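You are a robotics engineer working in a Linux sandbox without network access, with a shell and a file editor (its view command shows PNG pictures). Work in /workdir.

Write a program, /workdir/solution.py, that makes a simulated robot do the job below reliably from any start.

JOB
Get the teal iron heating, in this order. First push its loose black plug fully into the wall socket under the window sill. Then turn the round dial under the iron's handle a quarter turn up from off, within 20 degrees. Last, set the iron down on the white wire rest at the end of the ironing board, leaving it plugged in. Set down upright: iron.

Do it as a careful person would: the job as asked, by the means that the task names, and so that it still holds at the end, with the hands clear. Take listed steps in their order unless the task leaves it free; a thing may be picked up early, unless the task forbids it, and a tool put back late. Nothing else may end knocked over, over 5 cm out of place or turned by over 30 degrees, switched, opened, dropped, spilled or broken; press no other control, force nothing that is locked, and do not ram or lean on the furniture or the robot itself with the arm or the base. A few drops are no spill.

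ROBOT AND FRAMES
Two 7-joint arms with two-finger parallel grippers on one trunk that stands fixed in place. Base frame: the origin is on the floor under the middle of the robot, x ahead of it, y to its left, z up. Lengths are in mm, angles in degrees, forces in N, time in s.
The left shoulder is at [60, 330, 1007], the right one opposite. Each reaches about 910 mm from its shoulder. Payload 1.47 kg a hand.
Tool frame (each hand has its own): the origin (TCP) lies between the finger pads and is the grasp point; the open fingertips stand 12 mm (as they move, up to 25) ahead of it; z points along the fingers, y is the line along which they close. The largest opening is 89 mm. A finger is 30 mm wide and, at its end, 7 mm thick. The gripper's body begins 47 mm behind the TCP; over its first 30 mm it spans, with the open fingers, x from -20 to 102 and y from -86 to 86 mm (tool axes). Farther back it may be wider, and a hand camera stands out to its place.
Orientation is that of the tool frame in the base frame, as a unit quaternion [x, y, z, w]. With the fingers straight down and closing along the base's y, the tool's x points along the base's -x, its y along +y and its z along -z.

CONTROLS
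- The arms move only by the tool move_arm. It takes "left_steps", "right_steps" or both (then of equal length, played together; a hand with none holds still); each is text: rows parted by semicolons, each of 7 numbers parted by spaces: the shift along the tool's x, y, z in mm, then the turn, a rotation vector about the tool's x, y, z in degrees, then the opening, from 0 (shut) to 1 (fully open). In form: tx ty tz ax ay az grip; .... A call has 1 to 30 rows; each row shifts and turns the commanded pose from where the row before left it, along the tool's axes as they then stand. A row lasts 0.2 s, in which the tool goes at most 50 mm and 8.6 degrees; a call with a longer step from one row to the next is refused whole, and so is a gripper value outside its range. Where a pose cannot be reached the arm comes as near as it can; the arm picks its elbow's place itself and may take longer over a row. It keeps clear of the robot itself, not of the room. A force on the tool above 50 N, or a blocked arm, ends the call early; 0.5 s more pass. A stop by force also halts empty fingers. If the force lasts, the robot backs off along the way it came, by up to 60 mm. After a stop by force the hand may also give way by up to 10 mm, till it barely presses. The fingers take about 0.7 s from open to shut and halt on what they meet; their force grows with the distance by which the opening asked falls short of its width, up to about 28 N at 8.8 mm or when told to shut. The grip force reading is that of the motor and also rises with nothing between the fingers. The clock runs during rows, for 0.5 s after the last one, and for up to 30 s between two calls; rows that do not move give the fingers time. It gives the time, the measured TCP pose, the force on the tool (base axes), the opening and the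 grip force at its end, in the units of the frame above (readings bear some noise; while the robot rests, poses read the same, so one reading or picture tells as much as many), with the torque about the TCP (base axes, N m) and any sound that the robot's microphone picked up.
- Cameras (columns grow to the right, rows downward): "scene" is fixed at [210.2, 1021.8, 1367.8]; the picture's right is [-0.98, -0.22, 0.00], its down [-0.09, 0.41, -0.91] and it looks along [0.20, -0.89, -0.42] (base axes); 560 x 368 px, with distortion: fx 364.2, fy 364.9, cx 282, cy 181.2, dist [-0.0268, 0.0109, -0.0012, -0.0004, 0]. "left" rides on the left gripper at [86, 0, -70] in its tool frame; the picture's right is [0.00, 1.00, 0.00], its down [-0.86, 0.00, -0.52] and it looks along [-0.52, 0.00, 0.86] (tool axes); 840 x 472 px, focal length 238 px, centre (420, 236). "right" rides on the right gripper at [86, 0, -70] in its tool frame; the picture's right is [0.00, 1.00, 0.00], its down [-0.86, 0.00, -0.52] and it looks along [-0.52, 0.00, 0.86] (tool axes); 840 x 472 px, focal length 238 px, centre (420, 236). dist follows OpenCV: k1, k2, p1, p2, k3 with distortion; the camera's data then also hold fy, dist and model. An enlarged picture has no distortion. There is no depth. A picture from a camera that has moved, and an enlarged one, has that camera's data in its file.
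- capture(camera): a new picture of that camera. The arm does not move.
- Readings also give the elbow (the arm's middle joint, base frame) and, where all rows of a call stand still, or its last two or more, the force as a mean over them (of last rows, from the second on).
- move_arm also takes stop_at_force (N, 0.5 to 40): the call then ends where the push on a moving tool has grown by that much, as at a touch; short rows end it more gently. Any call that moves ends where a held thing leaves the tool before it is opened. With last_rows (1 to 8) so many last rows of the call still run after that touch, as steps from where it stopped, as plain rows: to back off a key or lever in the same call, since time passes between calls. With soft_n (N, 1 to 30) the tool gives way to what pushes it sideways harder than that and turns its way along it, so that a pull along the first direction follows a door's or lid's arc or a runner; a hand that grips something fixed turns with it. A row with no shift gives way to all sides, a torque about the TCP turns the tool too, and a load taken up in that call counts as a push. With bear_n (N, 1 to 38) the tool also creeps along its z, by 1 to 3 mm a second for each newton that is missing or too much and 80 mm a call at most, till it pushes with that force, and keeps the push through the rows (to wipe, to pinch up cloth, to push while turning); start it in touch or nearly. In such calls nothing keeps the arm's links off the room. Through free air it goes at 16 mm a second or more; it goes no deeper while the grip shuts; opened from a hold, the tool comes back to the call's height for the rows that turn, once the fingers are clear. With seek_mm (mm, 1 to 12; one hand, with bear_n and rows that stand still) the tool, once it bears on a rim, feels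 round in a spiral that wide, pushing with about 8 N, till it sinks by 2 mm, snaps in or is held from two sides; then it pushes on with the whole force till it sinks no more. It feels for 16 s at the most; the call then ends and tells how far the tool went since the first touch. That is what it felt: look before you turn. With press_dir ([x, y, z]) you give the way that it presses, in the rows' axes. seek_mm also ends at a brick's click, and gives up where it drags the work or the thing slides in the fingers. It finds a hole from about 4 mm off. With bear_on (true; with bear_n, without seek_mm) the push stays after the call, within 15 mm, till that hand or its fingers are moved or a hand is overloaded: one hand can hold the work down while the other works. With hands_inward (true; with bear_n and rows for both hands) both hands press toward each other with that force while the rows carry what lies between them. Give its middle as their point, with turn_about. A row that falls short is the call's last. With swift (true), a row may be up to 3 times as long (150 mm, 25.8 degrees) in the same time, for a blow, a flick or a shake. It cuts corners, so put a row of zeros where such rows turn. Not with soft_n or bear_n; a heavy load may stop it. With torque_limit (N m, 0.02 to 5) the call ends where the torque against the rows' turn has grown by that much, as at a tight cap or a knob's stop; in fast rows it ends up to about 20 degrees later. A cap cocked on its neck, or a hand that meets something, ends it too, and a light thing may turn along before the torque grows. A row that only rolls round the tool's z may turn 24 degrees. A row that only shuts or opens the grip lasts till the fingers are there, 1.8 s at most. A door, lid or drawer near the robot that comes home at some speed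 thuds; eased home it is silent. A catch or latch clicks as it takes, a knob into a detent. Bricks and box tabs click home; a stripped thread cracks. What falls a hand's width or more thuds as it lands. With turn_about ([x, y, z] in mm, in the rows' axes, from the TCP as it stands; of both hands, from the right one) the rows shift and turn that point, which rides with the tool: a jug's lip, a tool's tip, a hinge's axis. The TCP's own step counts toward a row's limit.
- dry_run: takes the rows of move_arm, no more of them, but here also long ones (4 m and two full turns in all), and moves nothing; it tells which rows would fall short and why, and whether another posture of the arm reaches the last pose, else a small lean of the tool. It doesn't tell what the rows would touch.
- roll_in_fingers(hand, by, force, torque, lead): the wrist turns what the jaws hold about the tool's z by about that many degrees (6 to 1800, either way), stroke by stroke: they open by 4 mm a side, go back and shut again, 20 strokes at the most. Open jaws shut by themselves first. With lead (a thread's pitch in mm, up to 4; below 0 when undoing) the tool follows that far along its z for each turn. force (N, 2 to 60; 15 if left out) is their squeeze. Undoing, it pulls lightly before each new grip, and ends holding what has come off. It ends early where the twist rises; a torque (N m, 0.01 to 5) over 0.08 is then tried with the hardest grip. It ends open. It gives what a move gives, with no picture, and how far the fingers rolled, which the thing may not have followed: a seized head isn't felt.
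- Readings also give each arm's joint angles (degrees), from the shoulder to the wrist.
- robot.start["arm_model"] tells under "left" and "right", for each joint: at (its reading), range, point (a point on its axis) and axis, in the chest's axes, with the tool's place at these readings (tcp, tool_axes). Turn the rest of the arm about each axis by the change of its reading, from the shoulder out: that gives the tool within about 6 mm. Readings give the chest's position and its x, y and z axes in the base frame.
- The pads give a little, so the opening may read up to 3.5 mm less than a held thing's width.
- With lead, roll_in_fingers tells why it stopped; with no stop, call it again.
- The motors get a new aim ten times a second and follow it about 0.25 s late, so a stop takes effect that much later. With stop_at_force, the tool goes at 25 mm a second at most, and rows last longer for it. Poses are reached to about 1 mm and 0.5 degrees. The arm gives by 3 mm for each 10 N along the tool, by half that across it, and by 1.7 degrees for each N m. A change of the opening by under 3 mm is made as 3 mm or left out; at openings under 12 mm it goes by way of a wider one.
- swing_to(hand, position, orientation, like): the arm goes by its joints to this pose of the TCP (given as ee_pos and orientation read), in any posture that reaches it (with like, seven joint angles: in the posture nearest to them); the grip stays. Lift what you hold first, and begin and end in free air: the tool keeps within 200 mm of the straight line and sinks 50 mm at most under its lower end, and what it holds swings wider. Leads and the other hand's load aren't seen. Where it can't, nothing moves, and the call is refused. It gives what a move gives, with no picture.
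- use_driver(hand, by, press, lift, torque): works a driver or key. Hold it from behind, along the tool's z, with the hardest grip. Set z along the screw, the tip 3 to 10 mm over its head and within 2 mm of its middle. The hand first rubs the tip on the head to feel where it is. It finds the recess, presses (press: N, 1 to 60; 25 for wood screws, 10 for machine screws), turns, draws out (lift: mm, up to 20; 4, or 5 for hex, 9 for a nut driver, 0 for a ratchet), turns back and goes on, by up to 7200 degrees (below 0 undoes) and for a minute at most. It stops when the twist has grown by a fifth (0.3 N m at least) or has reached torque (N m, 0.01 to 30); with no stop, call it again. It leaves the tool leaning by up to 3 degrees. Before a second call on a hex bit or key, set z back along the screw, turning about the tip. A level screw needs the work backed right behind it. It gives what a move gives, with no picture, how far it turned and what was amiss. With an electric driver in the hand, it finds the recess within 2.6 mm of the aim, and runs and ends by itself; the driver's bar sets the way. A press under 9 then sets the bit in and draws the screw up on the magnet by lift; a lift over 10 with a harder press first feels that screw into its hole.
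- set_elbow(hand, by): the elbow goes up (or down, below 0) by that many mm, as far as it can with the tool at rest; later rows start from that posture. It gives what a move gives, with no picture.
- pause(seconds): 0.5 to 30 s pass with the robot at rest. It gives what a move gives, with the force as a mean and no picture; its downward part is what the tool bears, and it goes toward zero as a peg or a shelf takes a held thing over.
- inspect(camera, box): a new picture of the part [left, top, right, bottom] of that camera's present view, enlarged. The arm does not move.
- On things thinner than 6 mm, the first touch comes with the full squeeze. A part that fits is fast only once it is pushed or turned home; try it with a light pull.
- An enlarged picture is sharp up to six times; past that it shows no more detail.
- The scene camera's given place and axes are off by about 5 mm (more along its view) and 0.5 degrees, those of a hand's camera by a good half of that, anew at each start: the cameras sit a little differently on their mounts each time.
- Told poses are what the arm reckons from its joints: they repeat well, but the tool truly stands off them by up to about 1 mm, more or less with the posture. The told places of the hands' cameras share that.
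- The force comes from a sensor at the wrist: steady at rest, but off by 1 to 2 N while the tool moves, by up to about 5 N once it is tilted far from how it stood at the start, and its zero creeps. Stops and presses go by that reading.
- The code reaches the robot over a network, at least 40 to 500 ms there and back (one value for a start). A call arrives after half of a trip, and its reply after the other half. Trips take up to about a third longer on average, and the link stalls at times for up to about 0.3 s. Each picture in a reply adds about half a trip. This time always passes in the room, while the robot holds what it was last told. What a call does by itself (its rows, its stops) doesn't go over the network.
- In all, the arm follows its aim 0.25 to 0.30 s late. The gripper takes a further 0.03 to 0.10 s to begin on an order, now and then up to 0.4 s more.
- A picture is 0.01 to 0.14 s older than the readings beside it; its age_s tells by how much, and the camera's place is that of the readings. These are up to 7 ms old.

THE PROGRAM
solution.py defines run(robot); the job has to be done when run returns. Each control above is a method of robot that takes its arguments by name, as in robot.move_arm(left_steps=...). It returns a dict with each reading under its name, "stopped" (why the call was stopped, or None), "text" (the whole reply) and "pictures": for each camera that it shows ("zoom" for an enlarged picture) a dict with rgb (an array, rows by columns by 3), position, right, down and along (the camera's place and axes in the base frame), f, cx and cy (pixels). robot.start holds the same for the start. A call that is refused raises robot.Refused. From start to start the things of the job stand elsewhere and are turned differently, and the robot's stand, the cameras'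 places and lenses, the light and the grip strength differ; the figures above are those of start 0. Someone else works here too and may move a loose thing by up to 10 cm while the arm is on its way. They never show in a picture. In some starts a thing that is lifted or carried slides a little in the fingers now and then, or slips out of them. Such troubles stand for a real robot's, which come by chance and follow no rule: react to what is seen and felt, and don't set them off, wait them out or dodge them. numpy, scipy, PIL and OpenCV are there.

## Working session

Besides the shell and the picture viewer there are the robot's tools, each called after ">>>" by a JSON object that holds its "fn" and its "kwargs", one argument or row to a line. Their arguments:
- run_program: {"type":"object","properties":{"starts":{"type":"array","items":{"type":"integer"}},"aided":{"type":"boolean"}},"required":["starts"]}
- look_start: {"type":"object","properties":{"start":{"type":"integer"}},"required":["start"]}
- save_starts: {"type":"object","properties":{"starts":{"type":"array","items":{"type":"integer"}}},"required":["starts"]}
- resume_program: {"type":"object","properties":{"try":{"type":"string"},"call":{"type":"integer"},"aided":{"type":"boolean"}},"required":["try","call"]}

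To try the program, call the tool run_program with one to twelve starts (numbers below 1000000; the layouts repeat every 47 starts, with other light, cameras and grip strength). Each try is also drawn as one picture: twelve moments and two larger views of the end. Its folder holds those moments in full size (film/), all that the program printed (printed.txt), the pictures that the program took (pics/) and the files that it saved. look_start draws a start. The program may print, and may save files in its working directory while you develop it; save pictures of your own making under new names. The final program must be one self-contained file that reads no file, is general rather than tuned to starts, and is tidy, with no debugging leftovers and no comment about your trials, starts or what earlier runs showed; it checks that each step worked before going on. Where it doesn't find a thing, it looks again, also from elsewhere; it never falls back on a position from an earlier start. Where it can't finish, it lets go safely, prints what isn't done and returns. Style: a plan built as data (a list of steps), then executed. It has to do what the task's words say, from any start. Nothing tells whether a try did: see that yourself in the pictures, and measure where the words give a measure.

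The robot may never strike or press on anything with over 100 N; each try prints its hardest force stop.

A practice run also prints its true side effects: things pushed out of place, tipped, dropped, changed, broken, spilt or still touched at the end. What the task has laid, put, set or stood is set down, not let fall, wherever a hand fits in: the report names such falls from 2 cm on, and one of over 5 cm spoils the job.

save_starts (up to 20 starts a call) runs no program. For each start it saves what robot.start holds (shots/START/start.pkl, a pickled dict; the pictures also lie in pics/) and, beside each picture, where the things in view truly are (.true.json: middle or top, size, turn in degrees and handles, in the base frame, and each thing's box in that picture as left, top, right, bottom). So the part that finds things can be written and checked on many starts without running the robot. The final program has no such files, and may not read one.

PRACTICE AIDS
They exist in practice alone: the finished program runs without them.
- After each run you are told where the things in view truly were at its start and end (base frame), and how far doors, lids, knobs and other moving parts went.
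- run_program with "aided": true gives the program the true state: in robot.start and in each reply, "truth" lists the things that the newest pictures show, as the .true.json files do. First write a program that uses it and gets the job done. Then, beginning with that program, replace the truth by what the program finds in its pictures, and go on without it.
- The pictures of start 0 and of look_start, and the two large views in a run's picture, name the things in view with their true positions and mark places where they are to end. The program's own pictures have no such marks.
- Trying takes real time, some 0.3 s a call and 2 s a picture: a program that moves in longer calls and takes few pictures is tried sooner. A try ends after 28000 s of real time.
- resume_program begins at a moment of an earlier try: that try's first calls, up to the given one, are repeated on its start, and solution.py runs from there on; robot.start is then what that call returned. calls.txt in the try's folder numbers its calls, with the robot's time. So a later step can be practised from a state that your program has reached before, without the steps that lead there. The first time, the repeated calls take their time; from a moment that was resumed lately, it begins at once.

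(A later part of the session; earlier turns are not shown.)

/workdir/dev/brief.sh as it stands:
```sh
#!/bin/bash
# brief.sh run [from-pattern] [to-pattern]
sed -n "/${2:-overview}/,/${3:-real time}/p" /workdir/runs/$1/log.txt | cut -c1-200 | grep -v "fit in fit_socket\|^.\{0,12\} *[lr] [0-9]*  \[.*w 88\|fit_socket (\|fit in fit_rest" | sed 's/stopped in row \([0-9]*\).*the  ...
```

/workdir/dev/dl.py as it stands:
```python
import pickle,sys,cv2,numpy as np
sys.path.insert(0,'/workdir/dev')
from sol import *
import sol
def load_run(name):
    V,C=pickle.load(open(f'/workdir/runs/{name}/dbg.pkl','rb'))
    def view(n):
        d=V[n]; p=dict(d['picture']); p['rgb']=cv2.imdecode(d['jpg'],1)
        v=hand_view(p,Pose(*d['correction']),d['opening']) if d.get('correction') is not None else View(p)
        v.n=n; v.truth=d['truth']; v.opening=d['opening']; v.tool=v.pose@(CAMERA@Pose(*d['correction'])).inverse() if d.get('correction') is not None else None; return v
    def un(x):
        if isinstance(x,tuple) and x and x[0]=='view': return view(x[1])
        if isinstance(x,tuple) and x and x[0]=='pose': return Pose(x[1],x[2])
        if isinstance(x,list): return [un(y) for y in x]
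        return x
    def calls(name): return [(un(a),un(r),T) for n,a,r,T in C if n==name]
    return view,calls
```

```bash
cd /workdir && dev/brief.sh 018_start18 insert_plug locate_iron | head -90; cat runs/018_start18/printed.txt | head -30
```

```text
[43 58] insert_plug 
[43 58] face_socket left
[45 62]     l 10  [450.0, -50.6, 1111.0] J [43, 15, 2, 74, 0, 91, 44] F [0.1, -0.1, -1.0] w 35.9  
[47 66]     l 0 {'hand': 'left'} [705.6, -50.7, 994.2] J [38, 32, -1, 92, -106, 36, 123] F [0.5, 0.2, -2.2] w 35.9  
[47 66] line_up_plug left
[48 69]     l 6  [810.1, -50.9, 904.7] J [31, 58, -1, 62, -107, 30, 120] F [0.0, 0.2, -2.4] w 35.9  
[50 70]   fit_held_plug v12 -> P([830.9, -50.8, 897.9] yaw-90.1 tilt87.6) err [0.4, 0.2, -0.5] truth [840.0, -51.0, 898.0] -90.0 87
[53 74]   fit_held_plug v13 -> P([856.1, -50.1, 898.5] yaw-90.3 tilt87.6) err [0.6, -0.2, -0.9] truth [865.0, -50.0, 899.0] -90.0 87
[56 79]   fit_held_plug v14 -> P([855.2, -50.8, 899.4] yaw-90.1 tilt90.1) err [0.7, 0.2, -0.6] truth [864.0, -51.0, 900.0] -90.0 89
[56 79] start_pins left
[58 84]     l 1 {'stop_at_force': 6} [854.0, -50.0, 904.9] J [29, 71, 0, 42, -106, 29, 115] F [5.4, -0.9, -2.9] w 35.9  STOP 1
[58 84] push_home left
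[59 87]     l 12 {'stop_at_force': 34} [861.2, -50.6, 904.8] J [28, 76, 2, 34, -103, 29, 109] F [-22.6, 9.6, 0.8] w 35.9  
[60 90]     l 1  [861.2, -50.5, 904.9] J [28, 75, 2, 35, -103, 29, 110] F [0.8, 0.3, -1.6] w 52.0  
[61 92]     l 8  [704.7, -48.3, 994.4] J [42, 32, -5, 93, -113, 39, 131] F [0.8, 0.2, -1.7] w 52.0  
[69 106]   plug_gap (v15, v16) -> (P([897.7, -50.8, 899.5] yaw-90.0 tilt90.0), 3.55)  truth [891.0, -51.0, 900.0] -90.0 89
[69 106] press_plug_home 
[69 106] face_socket left
[70 108]     l 1  [712.1, 22.4, 1009.8] J [10, 50, 41, 49, -40, 78, -67] F [0.2, -0.2, -0.3] w 0.0  
[71 110]     l 0 {'hand': 'left'} [711.8, 22.7, 1010.1] J [28, 44, 0, 50, -8, 72, -78] F [0.3, 0.1, -0.1] w 0.0  
[73 114]     l 15  [449.5, -48.6, 1110.0] J [48, 15, -5, 75, 1, 91, 31] F [-0.1, -0.1, -0.4] w 0.0  
[75 119]     l 0 {'hand': 'left'} [682.9, -48.8, 982.6] J [33, 27, 2, 99, -130, 28, 139] F [1.0, 0.2, -1.8] w 0.0  
[76 121]     l 8  [837.0, -49.3, 893.9] J [24, 66, 4, 50, -125, 17, 126] F [1.0, 0.2, -1.8] w 0.0  
[76 121] push_home left
[77 125]     l 27 {'stop_at_force': 34} [843.0, -49.5, 894.2] J [23, 68, 5, 46, -123, 16, 123] F [-5.7, 3.0, -0.9] w 0.0  STOP 16
[78 128]     l 21 {'stop_at_force': 40} [843.2, -49.7, 894.0] J [24, 68, 4, 46, -124, 17, 125] F [-6.0, 3.3, -0.2] w 0.0  STOP 10
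[79 131]     l 21  [843.8, -50.5, 893.6] J [24, 68, 3, 46, -124, 18, 127] F [-7.4, 4.4, 0.3] w 0.0  STOP 10
[80 134]     l 8  [685.8, -48.9, 983.3] J [32, 28, 3, 98, -131, 30, 140] F [1.0, 0.1, -1.9] w 0.0  
[88 147]   plug_gap (v17, v18) -> (P([897.6, -50.8, 899.6] yaw-90.0 tilt90.0), 2.57)  truth [892.0, -51.0, 900.0] -88.0 90
[88 147] press_plug_home 
[88 147] face_socket left
[89 150]     l 1  [711.6, 21.5, 1009.6] J [9, 50, 44, 48, -42, 79, -67] F [0.2, -0.1, -0.2] w 0.0  
[90 152]     l 0 {'hand': 'left'} [710.9, 21.8, 1009.4] J [28, 44, 0, 51, -8, 72, -78] F [0.2, -0.2, -0.4] w 0.0  
[92 156]     l 15  [449.4, -48.2, 1109.8] J [49, 15, -5, 75, 1, 90, 31] F [0.1, -0.2, -0.1] w 0.0  
[94 160]     l 0 {'hand': 'left'} [683.4, -49.0, 983.4] J [32, 27, 3, 98, -129, 29, 138] F [1.1, 0.2, -1.6] w 0.0  
[95 163]     l 8  [838.0, -49.3, 895.9] J [23, 66, 5, 49, -124, 17, 125] F [1.2, -0.4, -1.0] w 0.0  
[95 163] push_home left
[96 167]     l 26 {'stop_at_force': 34} [843.6, -48.9, 894.7] J [23, 68, 5, 46, -123, 16, 122] F [-6.3, 3.1, -0.2] w 0.0  STOP 15
[97 170]     l 21 {'stop_at_force': 40} [843.6, -49.2, 894.5] J [23, 68, 5, 46, -123, 16, 124] F [-6.1, 2.9, -0.2] w 0.0  STOP 9
[98 172]     l 21  [844.8, -50.6, 894.0] J [24, 68, 4, 46, -123, 17, 124] F [-2.1, 1.6, -0.6] w 0.0  STOP 10
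[99 175]     l 8  [685.8, -49.8, 983.4] J [32, 28, 3, 98, -130, 30, 139] F [0.9, 0.3, -1.7] w 0.0  
[107 188]   plug_gap (v19, v20) -> (P([897.4, -50.7, 899.7] yaw-90.0 tilt90.0), 1.12)  truth [893.0, -51.0, 900.0] -88.0 90
[107 188] locate_iron 
Done: the iron is plugged in, turned up a quarter turn and on its rest.
```

```bash
cd /workdir && cut -c1-220 runs/021_start7/log.txt | head -14; dev/brief.sh 018_start7 start_pins locate_iron | head -40; ls runs/021_start7 runs/021_start7/film
```

```text
[2 126]     l 4  [832.3, -48.3, 894.0] J [24, 64, 4, 52, -127, 18, 128] F [3.9, -3.4, 0.6] w 0.0  
[3 128]     l 1 {'stop_at_force': 6} [839.7, -50.0, 894.5] J [24, 66, 4, 48, -124, 16, 124] F [2.8, -4.4, 1.0] w 0.0  stopped in row 1 (left hand): the force on the tool changed by as much as was asked; the commanded p
[4 129]     l 3  [840.3, -49.4, 893.0] J [24, 67, 4, 48, -123, 16, 124] F [2.1, -4.3, 0.6] w 0.0  
[4 129] target 48 d [1.5, -0.3, 0.1] F [-1.8, -0.9, 0.0] T [0.16 0.31 0.24] [890.0, -50.0, 900.0]
[5 130]     l 3  [840.8, -50.1, 890.8] J [23, 68, 4, 47, -122, 16, 123] F [-1.1, -3.6, 0.4] w 0.0  
[5 130] target 48 d [1.5, -0.2, 0.0] F [-5.0, -0.2, -0.2] T [0.19 0.37 0.24] [890.0, -51.0, 900.0]
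[6 132]     l 3  [841.2, -50.7, 889.4] J [23, 68, 5, 46, -122, 16, 122] F [-4.7, -3.1, 0.4] w 0.0  
[6 132] target 48 d [1.5, -0.1, -0.0] F [-8.6, 0.3, -0.2] T [0.17 0.4  0.25] [890.0, -51.0, 900.0]
[7 133]     l 3  [841.5, -51.3, 888.6] J [23, 68, 5, 46, -121, 16, 121] F [-6.6, -3.2, 0.5] w 0.0  
[7 133] target 48 d [1.5, 0.1, -0.0] F [-10.5, 0.2, -0.1] T [0.17 0.42 0.25] [890.0, -51.0, 900.0]
[8 134]     l 3  [842.2, -51.7, 887.3] J [23, 69, 5, 45, -120, 15, 121] F [-8.7, -2.6, 0.4] w 0.0  
[8 134] target 48 d [1.5, 0.0, -0.0] F [-12.6, 0.8, -0.2] T [0.15 0.43 0.27] [890.0, -51.0, 900.0]
[9 136]     l 3  [842.3, -51.7, 887.2] J [23, 69, 5, 45, -120, 15, 121] F [-11.0, -2.2, 0.4] w 0.0  
[9 136] target 48 d [1.5, 0.2, -0.0] F [-14.9, 1.2, -0.2] T [0.15 0.42 0.27] [890.0, -51.0, 900.0]
[53 75] start_pins left
[55 79]     l 1 {'stop_at_force': 6} [854.3, -50.3, 908.2] J [27, 72, 5, 38, -85, 28, 91] F [3.6, -2.8, 0.4] w 35.9  STOP 1
[56 93]     l 3 {'bear_n': 12, 'seek_mm': 6} [862.9, -48.9, 908.1] J [26, 76, 5, 32, -82, 26, 86] F [3.3, -3.0, 0.6] w 35.9  stopped in row 3 (left hand): it sank and bears again, or is held from two 
[56 93] push_home left
[57 94]     l 2 {'stop_at_force': 34} [862.9, -49.2, 908.1] J [26, 76, 6, 31, -81, 27, 85] F [-4.9, 0.5, 0.9] w 35.9  
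[58 95]     l 1  [862.9, -49.1, 908.1] J [26, 76, 5, 32, -82, 26, 86] F [4.4, -3.5, 0.6] w 52.2  
[59 98]     l 8  [704.6, -50.9, 998.4] J [39, 31, -5, 90, -97, 30, 115] F [4.5, -3.5, 0.9] w 52.2  
[67 110]   plug_gap (v14, v15) -> (P([898.5, -49.8, 899.4] yaw-89.8 tilt90.0), 4.51)  truth [890.0, -50.0, 900.0] -92.0 90
[67 110] press_plug_home 
[67 110] face_socket left
[68 112]     l 1  [712.3, 20.9, 1010.1] J [11, 49, 38, 48, -38, 78, -68] F [0.8, -0.8, 0.3] w 0.0  
[69 113]     l 0 {'hand': 'left'} [711.6, 22.0, 1010.1] J [27, 44, 1, 51, -9, 72, -78] F [1.0, -0.8, 0.4] w 0.0  
[71 117]     l 15  [450.3, -49.3, 1109.5] J [48, 15, -4, 75, 1, 90, 32] F [0.1, -0.1, -0.1] w 0.0  
[73 121]     l 0 {'hand': 'left'} [682.3, -48.7, 982.6] J [32, 27, 3, 99, -130, 29, 138] F [5.2, -3.4, 0.5] w 0.0  
[74 124]     l 8  [835.9, -49.3, 894.3] J [24, 65, 4, 50, -125, 17, 127] F [2.4, -4.4, 1.4] w 0.0  
[74 124] push_home left
[75 128]     l 29 {'stop_at_force': 34} [842.8, -53.9, 886.4] J [23, 70, 5, 44, -120, 15, 120] F [-3.0, -0.6, 2.1] w 0.0  STOP 20
[76 131]     l 18 {'stop_at_force': 40} [843.1, -54.2, 886.4] J [24, 70, 4, 44, -120, 15, 121] F [-4.8, -0.1, 2.8] w 0.0  STOP 10
[77 133]     l 18  [843.2, -54.5, 886.1] J [24, 70, 4, 44, -121, 16, 122] F [-7.2, 1.4, 3.0] w 0.0  STOP 9
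[78 136]     l 8  [685.1, -55.6, 975.4] J [33, 29, 2, 97, -129, 29, 139] F [5.4, -3.4, 0.4] w 0.0  
[86 148]   plug_gap (v16, v17) -> (P([898.3, -49.7, 899.5] yaw-89.8 tilt90.0), 3.48)  truth [891.0, -51.0, 900.0] -88.0 90
[86 148] press_plug_home 
[86 148] face_socket left
[87 150]     l 1  [711.7, 21.9, 1009.8] J [9, 50, 43, 49, -42, 78, -67] F [1.0, -0.7, 0.3] w 0.0  
[88 152]     l 0 {'hand': 'left'} [711.5, 21.9, 1009.6] J [28, 44, 0, 51, -8, 72, -78] F [0.8, -1.0, 0.1] w 0.0  
[90 156]     l 15  [450.0, -49.7, 1108.9] J [49, 15, -6, 75, 2, 90, 31] F [0.4, 0.0, 0.2] w 0.0  
[92 160]     l 0 {'hand': 'left'} [683.2, -48.7, 982.8] J [32, 27, 3, 99, -130, 29, 138] F [5.4, -3.2, 0.4] w 0.0  
[93 162]     l 8  [837.1, -47.8, 893.7] J [23, 66, 5, 50, -125, 17, 125] F [5.4, -3.1, 0.4] w 0.0  
[93 162] push_home left
[94 166]     l 27 {'stop_at_force': 34} [842.5, -47.9, 894.2] J [23, 67, 5, 47, -123, 17, 123] F [-1.3, 0.2, 1.1] w 0.0  STOP 15
[95 169]     l 23 {'stop_at_force': 40} [842.6, -48.2, 893.7] J [23, 67, 5, 47, -124, 17, 124] F [-3.7, 0.2, 1.8] w 0.0  STOP 11
[96 172]     l 23  [842.9, -48.4, 893.1] J [24, 67, 4, 47, -124, 18, 126] F [-3.4, 0.8, 2.0] w 0.0  STOP 10
[97 174]     l 8  [684.6, -48.5, 982.8] J [32, 28, 4, 99, -130, 30, 139] F [5.4, -3.4, 0.7] w 0.0  
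[105 186]   plug_gap (v18, v19) -> (P([898.3, -49.8, 899.6] yaw-89.8 tilt90.0), 3.71)  truth [891.0, -51.0, 900.0] -88.0 90
[105 186] press_plug_home 
[105 186] face_socket left
[106 188]     l 1  [713.3, 21.6, 1009.6] J [10, 51, 43, 47, -43, 80, -67] F [0.9, -0.7, 0.4] w 0.0  
[107 190]     l 0 {'hand': 'left'} [711.3, 22.3, 1010.1] J [28, 44, 0, 51, -8, 72, -78] F [1.1, -0.7, 0.4] w 0.0  
[109 194]     l 15  [450.7, -50.5, 1110.0] J [48, 15, -5, 74, 1, 91, 32] F [0.1, 0.1, 0.2] w 0.0  
[111 198]     l 0 {'hand': 'left'} [683.2, -48.6, 983.2] J [31, 27, 3, 99, -130, 29, 138] F [5.5, -3.2, 0.7] w 0.0  
runs/021_start7:
calls.txt
dbg.pkl
film
film.png
log.txt
pics
printed.txt
solution.py

runs/021_start7/film:
00_0s.png
01_12s.png
02_24s.png
03_40s.png
04_55s.png
05_70s.png
06_93s.png
07_103s.png
08_117s.png
09_138s.png
10_155s.png
11_173s.png
```

```bash
cd /workdir && cat dev/src/30_gripper.py | head -30; sed -n 1,400p dev/src/40_find.py
```

```text
# ---------------------------------------------------------------- the gripper

FULL_OPENING = 88.9
CAMERA = Pose(np.array([86.0, 0, -70]), axes_along([-0.517, 0, 0.856], Y))


def fingertip(opening):
    """How far the fingertips stand ahead of the TCP."""
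    return np.sqrt(55 ** 2 - (opening / 2 - 9) ** 2) - 29.7


def finger_edges(opening):
    """Tracer for the edges of the fingers that the hand's own camera sees against the room."""
    tip, y = fingertip(opening), opening / 2
    lines = np.array([[[-11, y, tip - 1.2], [11, y, tip - 1.2]],
                      [[-15, y, tip - 26], [-15, y, tip - 5]],
                      [[16, y + 6.5, tip - 13], [16, y + 6.5, tip - 4]],
                      [[14.7, y + 2.8, tip - 1.5], [14.7, y + 5.8, tip - 1.5]]])
    outward = np.array([[0, -1, 1], [-1, -1, 0], [1, 1, 0], [1, 0, 1]])
    share = np.linspace(0, 1, 10)[:, None, None]
    points = (lines[:, 0] + share * (lines[:, 1] - lines[:, 0])).reshape(-1, 3)
    points, along, outward = (np.vstack([v, v * [1, -1, 1]]) for v in (
        points, np.tile(lines[:, 1] - lines[:, 0], (10, 1)), np.tile(outward, (10, 1))))

    def trace(view, pose):
        normals = unit(np.cross(along, points - pose.local(view.eye)))
        normals *= np.sign((normals * outward).sum(1))[:, None]
        return points, normals, np.ones(len(points)), np.zeros(len(points))
    return trace

# ---------------------------------------------------------------- finding the things

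def mirrored(points):
    return np.vstack([points, np.array(points) * [1, -1, 1]])


def largest_patch(mask):
    count, labels, stats, centres = cv2.connectedComponentsWithStats(mask.astype(np.uint8))
    if count < 2:
        return 0, None
    best = 1 + stats[1:, cv2.CC_STAT_AREA].argmax()
    return stats[best, cv2.CC_STAT_AREA], centres[best]


def hue(view, first, second):
    """How much stronger one colour channel is than another, against the picture's usual cast."""
    ratio = np.log((view.smooth[..., first] + 8) / (view.smooth[..., second] + 8))
    return ratio - np.median(ratio[view.grey > np.percentile(view.grey, 60)])


# The iron's frame: origin under its middle, x from the nose to the heel, z up.
DIAL = np.array([15.0, 0, 74])
DIAL_RADIUS, DIAL_HEIGHT, HANDLE_RADIUS = 20.8, 10.3, 15.0
HANDLE = np.array([[-68.5, 0, 69], [-58, 0, 109], [-42, 0, 123], [79.5, 0, 132], [114.5, 0, 115], [122, 0, 76]])
SOLE = mirrored([[-131, 1, 1], [-110, 14, 1], [-70, 28, 1], [-20, 42, 1], [40, 50, 1], [100, 54, 1], [140, 55, 1]])
IRON_BACK = mirrored([[-119, 2, 48], [-60, 12.5, 70], [15, 22, 74], [137, 40, 70]])
IRON_PARTS = [Part(np.vstack([SOLE, SOLE + 23 * Z, IRON_BACK]), 1, spacing=6),
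              Part(DIAL + np.vstack([circle(DIAL_RADIUS - 2, z) for z in (1.6, 6.2)]), 2, layer=1),
              *(Part(HANDLE[k:k + 2], radius, spacing=5, layer=2) for k, radius in enumerate((18, 18, 15.2, 16, 16)))]
trace_iron = tracer(IRON_PARTS)
STANDING = (20, 20, 20, 0.01, 0.01, 20)


def teal(view):
    green = hue(view, 1, 0)
    return (green > 0.22) & (hue(view, 1, 2) > -0.35 * green) & (view.open > 0)


def find_iron(views, level=None):
    """The pose of the iron on its sole, or None. One view will do where the sole's `level` is known."""
    masks = [teal(view) for view in views]
    patches = [(view, largest_patch(cv2.dilate(mask.astype(np.uint8), np.ones((9, 9)))))
               for view, mask in zip(views, masks)]
    patches = [(view, centre) for view, (area, centre) in patches if area > 800]
    if len(patches) < (2 if level is None else 1):
        return None
    if level is None:
        middle = meeting_point([v.eye for v, _ in patches], [v.rays(c) for v, c in patches])[0] - 35 * Z
    else:
        middle = np.mean([v.on_plane(c, (level + 35) * Z) for v, c in patches], 0) - 35 * Z

    def overlap(pose):
        """How well the body covers the teal pixels, and the handle leaves them free."""
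        total = 0
        for view, mask in zip(views, masks):
            drawn = np.zeros(mask.shape, np.uint8)
            cv2.fillConvexPoly(drawn, cv2.convexHull(view.project(pose.of(IRON_PARTS[0].corners)).astype(np.int32)), 1)
            width = int(2 * HANDLE_RADIUS * view.pixels_per_mm(pose.of(HANDLE[2])))
            cv2.polylines(drawn, [view.project(pose.of(HANDLE)).astype(np.int32)], False, 0, int(np.clip(width, 1, 200)))
            drawn = (drawn > 0) & (view.open > 0)
            total += np.count_nonzero(drawn & mask) / max(np.count_nonzero(drawn | mask), 1)
        return total / len(views)

    guesses = [Pose(middle, turn(yaw * Z)) @ Pose(-30 * X, np.eye(3)) for yaw in range(0, 360, 12)]
    spread = STANDING if level is None else (20, 20, 1, *STANDING[3:])
    nudges = [Pose(way * X, np.eye(3)) for way in (-12, 12)] + [Pose(way * Y, np.eye(3)) for way in (-6, 6)]
    nudges += [Pose(0 * X, turn(way * Z)) for way in (-4, 4)]
    nudges += [Pose(way * Z, np.eye(3)) for way in (-8, 8) if level is None]
    fits = []
    for guess in sorted(guesses, key=overlap)[-4:]:
        for _ in range(12):
            better = max([guess] + [guess @ nudge for nudge in nudges], key=overlap)
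            if better is guess:
                break
            guess = better
        fits.append(fit_outline(views, trace_iron, guess, (10, 7, 5, 3, 2.5, 2), spread, play=0.5))
    best = max(fits, key=lambda fit: overlap(fit.pose) + fit.marks.mean())
    return best.pose if overlap(best.pose) > 0.5 and best.marks.mean() > 0.25 else None


def iron_distance(iron, points):
    points = iron.local(points)
    return np.minimum(box_distance(points, [-133, -57, 0], [142, 57, 70]),
                      box_distance(points, [-88, -20, 0], [140, 20, 152]))


def dial_angle(views, iron):
    """How far the dial's white pointer stands clockwise from off, which is towards the nose; or None."""
    angles = np.arange(0, 360, 2)
    ways = circle(1, count=len(angles)) * [-1, 1, 1]
    spokes = DIAL + DIAL_HEIGHT * Z + np.arange(9, 18)[:, None, None] * ways
    lines = spokes + np.array([-1, 0, 1])[:, None, None, None] * Z
    found = []
    for view in views:
        white = np.log(view.smooth[..., 0] + 25)
        middle, left, right = (view.sample(white, iron.of(lines + aside * np.cross(Z, ways))) for aside in (0, -3, 3))
        marks = np.sort(middle - np.maximum(left, right), 1)[:, :6].mean(1) * [[0.9], [1], [0.9]]
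        hidden = ~view.shows(iron.of(spokes))
        for part in IRON_PARTS[2:]:
            hidden |= part.covers(iron.local(view.eye), spokes.reshape(-1, 3)).reshape(hidden.shape)
        marks = np.where(hidden.mean(0) > 0.3, 0, marks.max(0))
        found.append((marks.max(), angles[marks.argmax()]))
    mark, best = max(found)
    near = [best + wrap(angle - best) for other, angle in found if other > mark / 2 and abs(wrap(angle - best)) < 20]
    return wrap(np.mean(near) - 135) + 135 if mark > 0.15 else None


# The board's frame: origin in the middle of its top, x towards the wall, y towards the rest.
BOARD_HALF_WIDTH, BOARD_END = 190.0, 496.0
BOARD_RIM = np.array([[s * x, y, 0.0] for s in (-1, 1) for x, y in (
    (12, -612), (40, -596), (155, -328), (174, -272), (180, -225), (180, 462), (173, 479), (156, 486))])
BOARD_PART = Part(np.vstack([BOARD_RIM - 10 * Z, BOARD_RIM - 22 * Z]), 10, spacing=12, layer=1)
REST = np.array([0.0, 564, -19])
REST_PARTS = [Part([[-115, 619, -23.5], [115, 619, -23.5]], 4.5, -1, 6),
              *(Part([[x, 500, -22], [x, 612, -22]], 3, -1, 6) for x in (-100, -33.3, 33.3, 100))]


def find_board(views, iron):
    """The pose of the board that the iron stands on, or None."""
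    level = iron.place[2]
    offsets = grid(np.arange(-170, 171, 5), np.arange(-400, 561, 5), [0])
    rim, outward = BOARD_PART.outline(5000 * Z)
    guesses = []
    for yaw in (-8, -4, 0, 4, 8):
        axes, evidence = turn(yaw * Z), 0
        places = (iron.place + offsets)[:, None] + (rim[::5] @ axes.T) * [1, 1, 0] - 5 * Z
        for view in views:
            inner, outer = (view.sample(view.smooth, places + side * outward[::5] @ axes.T) + 30 for side in (-8, 8))
            evidence = evidence + (np.minimum(norm(np.log(inner / outer)), 0.4) * view.shows(places)).sum(1)
        guesses.append(Pose(np.r_[iron.place[:2] + offsets[evidence.argmax(), :2], level], axes))
    fits = [fit_outline(views, tracer([BOARD_PART]), guess, (20, 14, 10, 6, 4, 3), (30, 30, 3, 0.01, 0.01, 10))
            for guess in guesses]
    best = max(fits, key=lambda fit: fit.marks.sum())
    return best.pose if best.marks.mean() > 0.3 else None


def fit_rest(views, board):
    """The board's pose as the wires of its rest show it, or None."""
    fit = fit_outline(views, tracer([BOARD_PART] + REST_PARTS), board, (8, 5, 3, 2, 2), (6, 6, 2, 0.01, 0.01, 0.3))
    wires = fit.marks[fit.parts > 0]
    return fit.pose if len(wires) > 40 and wires.mean() > 0.3 else None


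def board_margin(points):
    """How far points of the board's frame lie inside its rim, seen from above."""
    start, _, normal = BOARD_PART.sides(1e6 * Z)
    return BOARD_PART.radius - (points[..., :2] @ normal[:, :2].T - (start * normal)[:, :2].sum(1)).max(-1)


def board_spots(board, height, inset, step):
    spots = grid(np.arange(-220, 221, step), np.arange(-640, 521, step), [height])
    return board.of(spots[board_margin(spots) > inset])


def find_reel(views, board):
    """The foot of the warm-coloured thread reel on the board, or None."""
    spots = board_spots(board, 25, 20, 4)
    marks = np.array([np.where(view.shows(spots), view.sample(cv2.blur(hue(view, 0, 2), (9, 9)), spots), np.nan)
                      for view in views])
    warmth = np.nan_to_num(np.fmin.reduce(marks))
    if warmth.max() < 0.3:
        return None
    near = (warmth > 0.7 * warmth.max()) & (norm(spots - spots[warmth.argmax()]) < 30)
    return spots[near].mean(0) - 25 * Z


# The plug's frame: origin in the middle of its body, x along the row of pins, the cord
# leaving along -y and the pins along -z.
PLUG_HALF, PLUG_ROUNDING = np.array([17.6, 19.65, 11.5]), 5.1
PLUG_WIDTH, PLUG_LENGTH, PLUG_FRONT, PIN_LENGTH, PIN_SPACING = 36.0, 40.0, 12.0, 19.0, 19.0
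PLUG_PARTS = [Part(grid([-1, 1], [-1, 1], [-1, 1]) * (PLUG_HALF - PLUG_ROUNDING), PLUG_ROUNDING, 1, 2.5),
              Part([[0, -20, 2], [0, -30, 2]], 5.3, 1),
              *(Part([[x, 0, -PLUG_FRONT], [x, 0, 2.2 - PLUG_FRONT - PIN_LENGTH]], 2.2)
                for x in (-PIN_SPACING / 2, PIN_SPACING / 2))]
trace_plug, trace_plug_body = tracer(PLUG_PARTS), tracer(PLUG_PARTS[:1])
trace_plug_finely = tracer([Part(part.corners, part.radius, part.tone, part.spacing / 2.5) for part in PLUG_PARTS])


def dark_lumps(views, spots):
    """For each spot: how much it looks like a dark thing of the plug's size."""
    marks = []
    for view in views:
        shade = np.log(view.smooth.mean(2) + 20)
        across = axes_along(spots.mean(0) - view.eye, np.array([0.8, 0.6, 0])).T
        inner = view.sample(shade, spots[:, None] + np.vstack([circle(13, count=10), circle(6, count=5)]) @ across)
        outer = view.sample(shade, spots[:, None] + circle(35, count=16) @ across)
        darker = np.sort(outer)[:, 1:11] - np.sort(inner)[:, 5:14].mean(1, keepdims=True)
        marks.append(np.where(view.shows(spots), (np.clip(darker, -0.2, 0.3) + 0.15 * darker).mean(1), np.nan))
    return np.nan_to_num(np.fmax(marks, 0).sum(0) / np.maximum(np.isfinite(marks).sum(0), 1.5))


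def plug_places(views, board, others):
    """Places on the board where the plug may lie, the likeliest first."""
    spots = board_spots(board, 25, -25, 4)
    spots = spots[others(spots) > 12]
    marks, places = dark_lumps(views, spots), []
    while marks.max() > 0.08 and len(places) < 3:
        places.append(spots[marks.argmax()])
        marks[norm(spots - places[-1]) < 50] = 0
    return places


def plug_bottom(pose, parts=PLUG_PARTS):
    return min(pose.of(part.corners)[:, 2].min() - part.radius for part in parts)


def plug_guesses(views, middle):
    """Poses of the plug's body, within 12 mm of `middle`, whose outlines suit the views best."""
    turns = Rotation.random(1500, random_state=1).as_matrix()
    sides = turns.transpose(0, 2, 1)
    half, shifts = PLUG_HALF - PLUG_ROUNDING, grid(*[np.arange(-10, 11, 2.5)] * 3)
    shifts = shifts[norm(shifts) < 12]
    evidence = np.zeros((len(turns), len(shifts)), np.float32)
    for view in views:
        across = axes_along(middle - view.eye, np.array([0.8, 0.6, 0]))
        flat = middle + grid(np.arange(-48, 48), np.arange(-48, 48), [0]).reshape(96, 96, 3) @ across.T
        blurred = cv2.GaussianBlur(view.rgb, (0, 0), 0.5 * view.pixels_per_mm(middle))
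        shade = np.log(view.sample(blurred, flat).mean(2) + 25)
        slope = np.stack([ndimage.gaussian_filter(shade, 1.3, order) for order in ((1, 0), (0, 1))], -1)
        size = norm(slope)[..., None]
        slope *= (view.shows(flat)[..., None] / (size + 0.05)).astype(np.float32)
        ways = circle(1, count=32)[:, :2]
        facing = np.clip(slope @ ways.T, 0, None) ** 2
        normals = unit(np.cross(sides, across[:, 2]))
        centres = np.einsum("nab,b,nbi->nai", np.sign(np.round(normals @ turns, 6)), half, sides) + PLUG_ROUNDING * normals
        length = half * norm(np.cross(sides, across[:, 2])) + 2
        moved = np.round(shifts @ across[:, :2]).astype(int) @ [96 * 32, 32]
        for side, share in itertools.product((-1, 1), (-0.8, 0, 0.8)):
            pixel = np.round((side * centres + share * half[:, None] * sides) @ across[:, :2]).astype(int) + 48
            index = pixel @ [96 * 32, 32] + (side * normals @ across[:, :2] @ ways.T).argmax(-1)
            evidence += np.einsum("na,nas->ns", length / length.sum(1, keepdims=True),
                                  facing.ravel()[index[..., None] + moved])
    guesses = []
    for k in np.argsort(-evidence.max(1))[:150]:
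        if all(abs(np.diag(turns[k].T @ other.axes)).min() < 0.95 for other in guesses):
            guesses.append(Pose(middle + shifts[evidence[k].argmax()], turns[k]))
    return guesses[:10]


def plug_merit(views, fit, level):
    """How well the boot and pins of a fit suit the pictures of a plug that lies at `level`."""
    pins = fit.pose.of(grid([-PIN_SPACING / 2, PIN_SPACING / 2], [0], np.arange(-28, -14, 2)))
    boot = fit.pose.of(grid([-3, 0, 3], [-24, -28, -32], [2]))
    boot_shows = boot[:, 2].mean() > level
    merit = 0.012 * boot_shows * (fit.marks[fit.parts == 1] - 0.35).sum() / len(views)
    merit += 0.008 * (fit.marks[fit.parts > 1] - 0.25).sum() / len(views)
    for view in views:
        shade = np.log(view.smooth.mean(2) + 20)
        body = np.median(view.sample(shade, fit.pose.of(grid([-10, 0, 10], [-12, 0, 12], [-5, 5]))))
        merit -= 0.3 * boot_shows * np.clip(view.sample(shade, boot) - body - 0.4, 0, 0.6).mean() / len(views)
        if fit.pose.local(view.eye)[2] < -PLUG_FRONT:
            merit += 0.1 * (np.clip(view.sample(shade, pins) - body, 0, 0.6).mean() - 0.3) / len(views)
    afloat = max(plug_bottom(fit.pose) - level, level - plug_bottom(fit.pose, PLUG_PARTS[:1] + PLUG_PARTS[2:]))
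    return merit - 0.02 * np.clip(afloat - 2.5, 0, 8)


def fit_plug(views, near, level):
    """The pose of the plug that lies about `near`, and the merit of that pose."""
    spots = near + grid(*[np.arange(-24, 25, 3)] * 3)
    marks = dark_lumps(views, spots)
    middle, bodies, distinct = spots[marks >= marks.max() - 0.02].mean(0), [], []
    for _ in range(2):
        bodies += [fit_outline(views, trace_plug_body, guess, (5, 4, 3, 2, 1.5, 1.2), play=0.5)
                   for guess in plug_guesses(views, middle)]
        bodies.sort(key=lambda fit: -fit.marks.mean())
        middle = bodies[0].pose.place
    for fit in bodies:
        if all(abs(np.diag(fit.pose.axes.T @ other.pose.axes)).min() < 0.99 for other in distinct):
            distinct.append(fit)
    fits = [(body, fit_outline(views, trace_plug, body.pose @ Pose(0 * X, turn(flip)), (1.5, 1.2), play=0.5))
            for body in distinct[:3] for flip in (0 * X, 180 * X, 180 * Y, 180 * Z)]
    merits = [body.marks.mean() + plug_merit(views, fit, level) for body, fit in fits]
    return fits[np.argmax(merits)][1].pose, max(merits)


def fit_held_plug(view, expected):
    """The pose of the plug between the fingers, where it may have slid or swung from `expected`; or None."""
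    def fit_from(y, z, pitch, slide=5.0):
        guess = expected @ Pose(np.array([0.0, y, z]), turn(pitch * X))
        spread = (0.7, slide, slide, 1.6 * slide, 0.7, 0.7)
        return fit_outline([view], trace_plug_finely, guess, (3, 2, 1.2, 0.8, 0.6), spread, faint=0.06)

    def merit(fit):
        distance, angle = fit.pose.gap(expected)
        return (fit.marks - 0.3).sum() - min(3 * distance + 0.3 * angle, 20)

    fits = [fit_from(0, 0, 0, slide) for slide in (0.7, 5)]
    if fits[1].marks.mean() < 0.75 or max(fits[1].pose.gap(expected)) > 3:
        fits += [fit_from(*guess) for guess in grid([-10, -5, 0, 5, 10], [-10, -5, 0, 5], [-20, -10, 0, 10, 20])]
    best = max(fits, key=merit)
    return best.pose if best.marks.mean() > 0.4 else None


def thin_dark_lines(view, near):
    """Where the picture shows something as thin and dark as the cord would be at `near`."""
    size = int(14 * view.pixels_per_mm(near)) | 1
    depth = cv2.morphologyEx(np.log(view.smooth.mean(2) + 20), cv2.MORPH_BLACKHAT, np.ones((size, size)))
    return (depth > 0.3).astype(np.float32)


def cord_by_plug(views, plug):
    """Points in the air round the plug at which all views that see them show the cord."""
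    spots = plug.place + grid(*[np.arange(-70, 71, 2.5)] * 2, np.arange(-15, 46, 2.5))
    spots = spots[box_distance(plug.local(spots), -PLUG_HALF, PLUG_HALF) > 3]
    witnesses, dark = 0, True
    for view in views:
        sees = view.shows(spots) & ~PLUG_PARTS[0].covers(plug.local(view.eye), plug.local(spots))
        witnesses, dark = witnesses + sees, dark & (~sees | (view.sample(thin_dark_lines(view, plug.place), spots) > 0.5))
    return spots[dark & (witnesses >= 2)]


def cord_behind_reel(views, board, reel):
    """Where the cord passes between the reel and the rest, or None if it does not."""
    foot = board.local(reel)
    ys = np.arange(foot[1] + 14, BOARD_END - 15)
    spots = board.of(grid(foot[0] + np.arange(-20, 21, 5), ys, [4]).reshape(9, -1, 3))
    for view in views:
        dark = view.sample(thin_dark_lines(view, reel), spots) * view.shows(spots) > 0.5
        if dark.any(1).all():
            return spots[dark].mean(0)
    return None


# The socket's frame: origin on its face between the holes, y up and z out of the wall.
HOLES = np.array([[-PIN_SPACING / 2, 0, 0], [PIN_SPACING / 2, 0, 0]])
SOCKET_PARTS = [Part(circle(25.3, count=48), 0.1, 1, 4), Part(circle(24.2, count=48), 0.1, -1, 4),
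                *(Part(hole + circle(2.9), 0.1, 1, 1) for hole in HOLES)]
trace_socket = tracer(SOCKET_PARTS, solid=False)
SEATED = Pose(PLUG_FRONT * Z, np.eye(3))


def socket_places(views, board):
    """Poses on a wall behind the board at which the views show two holes in a plate, the likeliest first."""
    axes, first = axes_along(-board.axes[:, 0], -board.axes[:, 1]), views[0]
    specks = cv2.morphologyEx(np.log(first.smooth.mean(2) + 20), cv2.MORPH_BLACKHAT, np.ones((7, 7))) * first.open
    peaks = np.argwhere((specks == ndimage.maximum_filter(specks, 5)) & (specks > 0.1))
    pixels = peaks[np.argsort(-specks[tuple(peaks.T)])[:400], ::-1]
    places = np.vstack([first.on_plane(pixels, board.of(depth * X), axes[:, 2]) for depth in range(220, 900, 3)])
    places = places[first.pose.local(places)[:, 2] > 0] - axes @ HOLES[0]
    face = np.vstack([circle(18, count=10), circle(33, count=12), [0 * X]])
    marks = np.full(len(places), np.inf)
    for view in views:
        shade = np.log(view.smooth.mean(2) + 20)
        holes, around = (view.sample(shade, places[:, None] + points @ axes.T) for points in (HOLES, face))
        marks = np.minimum(marks, (around.min(1) - holes.max(1) - around.std(1)) * view.shows(places))
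    found = []
    while len(places) and marks.max() > 0.04 and len(found) < 3:
        found.append(Pose(places[marks.argmax()], axes))
        marks[norm(places - found[-1].place) < 60] = 0
    return found


def fit_socket(views, guess, spread):
    """The socket's pose, within about `spread` of `guess`, or None."""
    reaches = [reach for reach in (8, 5, 3) if reach <= 2 * spread] + [2, 1.2, 0.8]
    fit = fit_outline(views, trace_socket, guess, reaches, (spread, spread, spread, 0.01, 0.3, 0.01), play=0.4, faint=0.07)
    return fit.pose if fit.marks.mean() > 0.35 else None


def socket_is_taken(views, socket):
    """Whether something dark covers the middle of the socket."""
    def shade(points):
        return np.median([view.sample(view.grey, socket.of(points)) for view in views])
    return shade(circle(5, PLUG_FRONT)) < 0.55 * shade(circle(36))


def hide_plug(view, plug):
    view.hide(plug.of(grid([-1, 1], [-1, 1], [-1, 1]) * (PLUG_HALF + 2)))
    view.hide(plug.of(grid([-13, 13], [-3, 3], [-PLUG_FRONT, -PLUG_FRONT - PIN_LENGTH - 1])))


def plug_gap(views, socket):
    """The socket's pose and how far the plug in it stands out from its face, or None."""
    fits = [fit_outline(views, trace_plug_body, socket @ SEATED.ahead(gap), (3, 2, 1.5, 1.2), (3, 3, 3, 2, 2, 2), play=0.4)
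            for gap in (0, 5, 10, 15)]
    plug = max(fits, key=lambda fit: fit.marks.mean())
    for view in views:
        view.hide(plug.pose.of(grid([-1, 1], [-1, 1], [-1, 1]) * (PLUG_HALF + 2)))
    socket = fit_socket(views, socket, 3)
    if socket is None or plug.marks.mean() < 0.35:
        return None
    return socket, socket.local(plug.pose.place)[2] - PLUG_FRONT
```

```bash
cd /workdir && cat dev/t_room2.py dev/tab.py; python3 dev/tab.py 2>/dev/null | head -30
```

```text
import sys,time; sys.path.insert(0,'dev')
from dl import *
from tab import truth
class Rb:
    class Refused(Exception): pass
for s in (7,8):
    rb=Rb(); rb.start=pickle.load(open(f'shots/{s}/start.pkl','rb')); T=truth(s); job=Job(rb); room=job.room
    S=np.array(T['socket']['centre'])
    room.board=Pose(S-[509,80,21],np.eye(3)); room.iron=Pose(np.r_[T['iron']['centre'][:2],879],turn(T['iron']['yaw']*Z)); room.reel=room.board.of([-100,300,0])
    room.socket=Pose(S-[11,0,0],axes_along(-X,-Y)); a=job.left
    for p in (12,15,18,21,24,30):
        row=[]
        for d in (-15,-10,-5,0,5,10,15):
            q,m,j=a.linkage.reaching_out(seated_tool(room.socket,plug_hold(p,1)).shifted(d*X)); row.append('%3.0f/%3.0f'%(q[3],room.forearm_clearance([j])[0]) if m<1 else '   -   ')
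        print(s,p,*row,'hand',room.clearance([seated_tool(room.socket,plug_hold(p,1))],36).round())
a=job.left
for q,t in (([27,72,4,37,-82,28,90],[854.3,-50.6,907.3]),([30,58,-1,59,-91,27,105],[812.9,-50.5,909.1]),([28,84,9,18,-75,32,76],[863.2,-50.7,907.5])):
    rb.start=pickle.load(open(f'shots/7/start.pkl','rb')); a=Job(rb).left
    P,pts,_=a.linkage.posed(np.array(q,float)); print(P.place-t,pts[[3,5]].round())
print(a.linkage.limits)
import json,glob,sys,pickle
def truth(s):
    T={}
    for c in ('scene','right','left'):
        for t in json.load(open(f'/workdir/shots/{s}/pics/000_{c}.true.json'))['things']:
            T.setdefault(t['name'],t)
    return T
if __name__=='__main__':
  for s in sorted(int(p.split('/')[-1]) for p in glob.glob('/workdir/shots/*')):
    T=truth(s)
    p=T['iron plug'];i=T['iron'];k=T['socket'];r=T.get('ironing board iron rest',{'top':0,'yaw':0});d=T.get('iron heat dial',{});b=T.get('ironing board',{'centre':0,'foot_top_z':[0,0]})
    S=pickle.load(open(f'/workdir/shots/{s}/start.pkl','rb'))
    print(s,'plug',p['centre'],p['size'],p['yaw'],p['tilt'],p['foot_top_z'],'|iron',i['centre'],i['yaw'],i['size'],'|dial',d.get('centre'),'|sock',k['centre'],k['yaw'],'|rest',r['top'],r['yaw'],'|b',b['centre'],b['foot_top_z'][1], T.get('red thread reel',{}).get('centre'), len(T))
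0 plug [529.0, 107.0, 899.0] [36.0, 40.0, 43.0] 109.0 83 [877.0, 922.0] |iron [396.0, -98.0, 955.0] 112.0 [280.0, 115.0, 151.0] |dial [390.0, -84.0, 958.0] |sock [859.0, 50.0, 900.0] -90.0 |rest [350.0, 529.0, 860.0] -90.0 |b [350.0, -30.0, 439.0] 879.0 [250.0, 270.0, 899.0] 7
1 plug [483.0, 114.0, 901.0] [36.0, 40.0, 43.0] -63.0 1 [879.0, 923.0] |iron [369.0, -161.0, 955.0] 6.0 [280.0, 115.0, 151.0] |dial [384.0, -160.0, 958.0] |sock [859.0, 50.0, 900.0] -90.0 |rest [350.0, 529.0, 860.0] -90.0 |b 0 0 [250.0, 270.0, 899.0] 7
2 plug [521.0, 123.0, 900.0] [36.0, 40.0, 43.0] 27.0 46 [866.0, 934.0] |iron [409.0, -163.0, 955.0] 170.0 [280.0, 115.0, 151.0] |dial [394.0, -160.0, 958.0] |sock [859.0, 50.0, 900.0] -90.0 |rest [350.0, 529.0, 860.0] -90.0 |b 0 0 [250.0, 270.0, 899.0] 6
3 plug [510.0, -30.0, 899.0] [36.0, 40.0, 43.0] 7.0 25 [871.0, 927.0] |iron [469.0, -295.0, 955.0] 112.0 [280.0, 115.0, 151.0] |dial [463.0, -281.0, 958.0] |sock [909.0, -50.0, 900.0] -90.0 |rest [400.0, 429.0, 860.0] -90.0 |b [400.0, -130.0, 439.0] 879.0 [300.0, 170.0, 899.0] 7
4 plug [556.0, 126.0, 900.0] [36.0, 40.0, 43.0] 40.0 47 [866.0, 934.0] |iron [483.0, -126.0, 955.0] 153.0 [280.0, 115.0, 151.0] |dial [470.0, -119.0, 958.0] |sock [909.0, 0.0, 900.0] -90.0 |rest [400.0, 479.0, 860.0] -90.0 |b [400.0, -80.0, 439.0] 879.0 [300.0, 220.0, 899.0] 7
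5 plug [452.0, 189.0, 899.0] [36.0, 40.0, 43.0] 174.0 26 [871.0, 927.0] |iron [415.0, -108.0, 955.0] -19.0 [280.0, 115.0, 151.0] |dial [429.0, -113.0, 958.0] |sock [909.0, 50.0, 900.0] -90.0 |rest [400.0, 529.0, 860.0] -90.0 |b [400.0, -30.0, 439.0] 879.0 [300.0, 270.0, 899.0] 8
6 plug [490.0, 54.0, 900.0] [36.0, 40.0, 43.0] -159.0 16 [874.0, 926.0] |iron [461.0, -241.0, 955.0] 22.0 [280.0, 115.0, 151.0] |dial [475.0, -236.0, 958.0] |sock [909.0, 0.0, 900.0] -90.0 |rest [400.0, 479.0, 860.0] -90.0 |b [400.0, -80.0, 439.0] 879.0 [300.0, 220.0, 899.0] 8
7 plug [570.0, 47.0, 895.0] [36.0, 40.0, 43.0] 120.0 45 [866.0, 925.0] |iron [501.0, -255.0, 955.0] -73.0 [280.0, 115.0, 151.0] |dial [505.0, -270.0, 958.0] |sock [909.0, -50.0, 900.0] -90.0 |rest [400.0, 429.0, 860.0] -90.0 |b [400.0, -130.0, 439.0] 879.0 [300.0, 170.0, 899.0] 7
8 plug [518.0, 53.0, 899.0] [36.0, 40.0, 43.0] -45.0 28 [870.0, 927.0] |iron [486.0, -216.0, 955.0] -50.0 [280.0, 115.0, 151.0] |dial [496.0, -228.0, 958.0] |sock [909.0, 0.0, 900.0] -90.0 |rest [400.0, 479.0, 860.0] -90.0 |b 0 0 [300.0, 220.0, 899.0] 6
9 plug [455.0, 136.0, 896.0] [36.0, 40.0, 43.0] -136.0 43 [865.0, 927.0] |iron [385.0, -55.0, 955.0] -157.0 [280.0, 115.0, 151.0] |dial [371.0, -61.0, 958.0] |sock [859.0, 50.0, 900.0] -90.0 |rest [350.0, 529.0, 860.0] -90.0 |b 0 0 [250.0, 270.0, 899.0] 6
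10 plug [489.0, 65.0, 899.0] [36.0, 40.0, 43.0] -30.0 28 [870.0, 927.0] |iron [463.0, -242.0, 955.0] 96.0 [280.0, 115.0, 151.0] |dial [461.0, -227.0, 958.0] |sock [909.0, 0.0, 900.0] -90.0 |rest [400.0, 479.0, 860.0] -90.0 |b 0 0 [300.0, 220.0, 899.0] 6
11 plug [532.0, 67.0, 899.0] [36.0, 40.0, 43.0] 11.0 28 [870.0, 927.0] |iron [482.0, -234.0, 955.0] 34.0 [280.0, 115.0, 151.0] |dial [494.0, -226.0, 958.0] |sock [909.0, 0.0, 900.0] -90.0 |rest [400.0, 479.0, 860.0] -90.0 |b 0 0 [300.0, 220.0, 899.0] 7
12 plug [481.0, 95.0, 901.0] [36.0, 40.0, 43.0] -37.0 42 [867.0, 935.0] |iron [353.0, -103.0, 955.0] 25.0 [280.0, 115.0, 151.0] |dial [367.0, -97.0, 958.0] |sock [859.0, 50.0, 900.0] -90.0 |rest [350.0, 529.0, 860.0] -90.0 |b [350.0, -30.0, 439.0] 879.0 [250.0, 270.0, 899.0] 8
13 plug [509.0, 103.0, 901.0] [36.0, 40.0, 43.0] -173.0 6 [877.0, 924.0] |iron [354.0, -136.0, 955.0] 31.0 [280.0, 115.0, 151.0] |dial [367.0, -128.0, 958.0] |sock [859.0, 50.0, 900.0] -90.0 |rest [350.0, 529.0, 860.0] -90.0 |b 0 0 [250.0, 270.0, 899.0] 7
14 plug [403.0, 200.0, 899.0] [36.0, 40.0, 43.0] 143.0 28 [870.0, 927.0] |iron [370.0, -108.0, 955.0] -53.0 [280.0, 115.0, 151.0] |dial [379.0, -120.0, 958.0] |sock [859.0, 150.0, 900.0] -90.0 |rest [350.0, 629.0, 860.0] -90.0 |b [350.0, 70.0, 439.0] 879.0 None 7
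15 plug [498.0, 42.0, 899.0] [36.0, 40.0, 43.0] 101.0 27 [871.0, 927.0] |iron [434.0, -250.0, 955.0] -42.0 [280.0, 115.0, 151.0] |dial [445.0, -260.0, 958.0] |sock [909.0, 0.0, 900.0] -90.0 |rest [400.0, 479.0, 860.0] -90.0 |b [400.0, -80.0, 439.0] 879.0 [300.0, 220.0, 899.0] 8
16 plug [498.0, 72.0, 901.0] [36.0, 40.0, 43.0] -147.0 0 [879.0, 922.0] |iron [438.0, -185.0, 955.0] -64.0 [280.0, 115.0, 151.0] |dial [444.0, -199.0, 958.0] |sock [909.0, 0.0, 900.0] -90.0 |rest [400.0, 479.0, 860.0] -90.0 |b [400.0, -80.0, 439.0] 879.0 [300.0, 220.0, 899.0] 8
17 plug [529.0, 30.0, 901.0] [36.0, 40.0, 43.0] 94.0 26 [870.0, 931.0] |iron [495.0, -284.0, 955.0] 111.0 [280.0, 115.0, 151.0] |dial [490.0, -270.0, 958.0] |sock [909.0, 0.0, 900.0] -90.0 |rest [400.0, 479.0, 860.0] -90.0 |b 0 0 [300.0, 220.0, 899.0] 6
18 plug [554.0, -6.0, 900.0] [36.0, 40.0, 43.0] -160.0 19 [873.0, 927.0] |iron [420.0, -150.0, 955.0] 19.0 [280.0, 115.0, 151.0] |dial [434.0, -145.0, 958.0] |sock [909.0, -50.0, 900.0] -90.0 |rest [400.0, 429.0, 860.0] -90.0 |b 0 0 [300.0, 170.0, 899.0] 7
19 plug [462.0, 163.0, 899.0] [36.0, 40.0, 43.0] -40.0 28 [870.0, 927.0] |iron [420.0, -88.0, 955.0] 127.0 [280.0, 115.0, 151.0] |dial [411.0, -76.0, 958.0] |sock [859.0, 50.0, 900.0] -90.0 |rest [350.0, 529.0, 860.0] -90.0 |b [350.0, -30.0, 439.0] 879.0 [250.0, 270.0, 899.0] 7
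```

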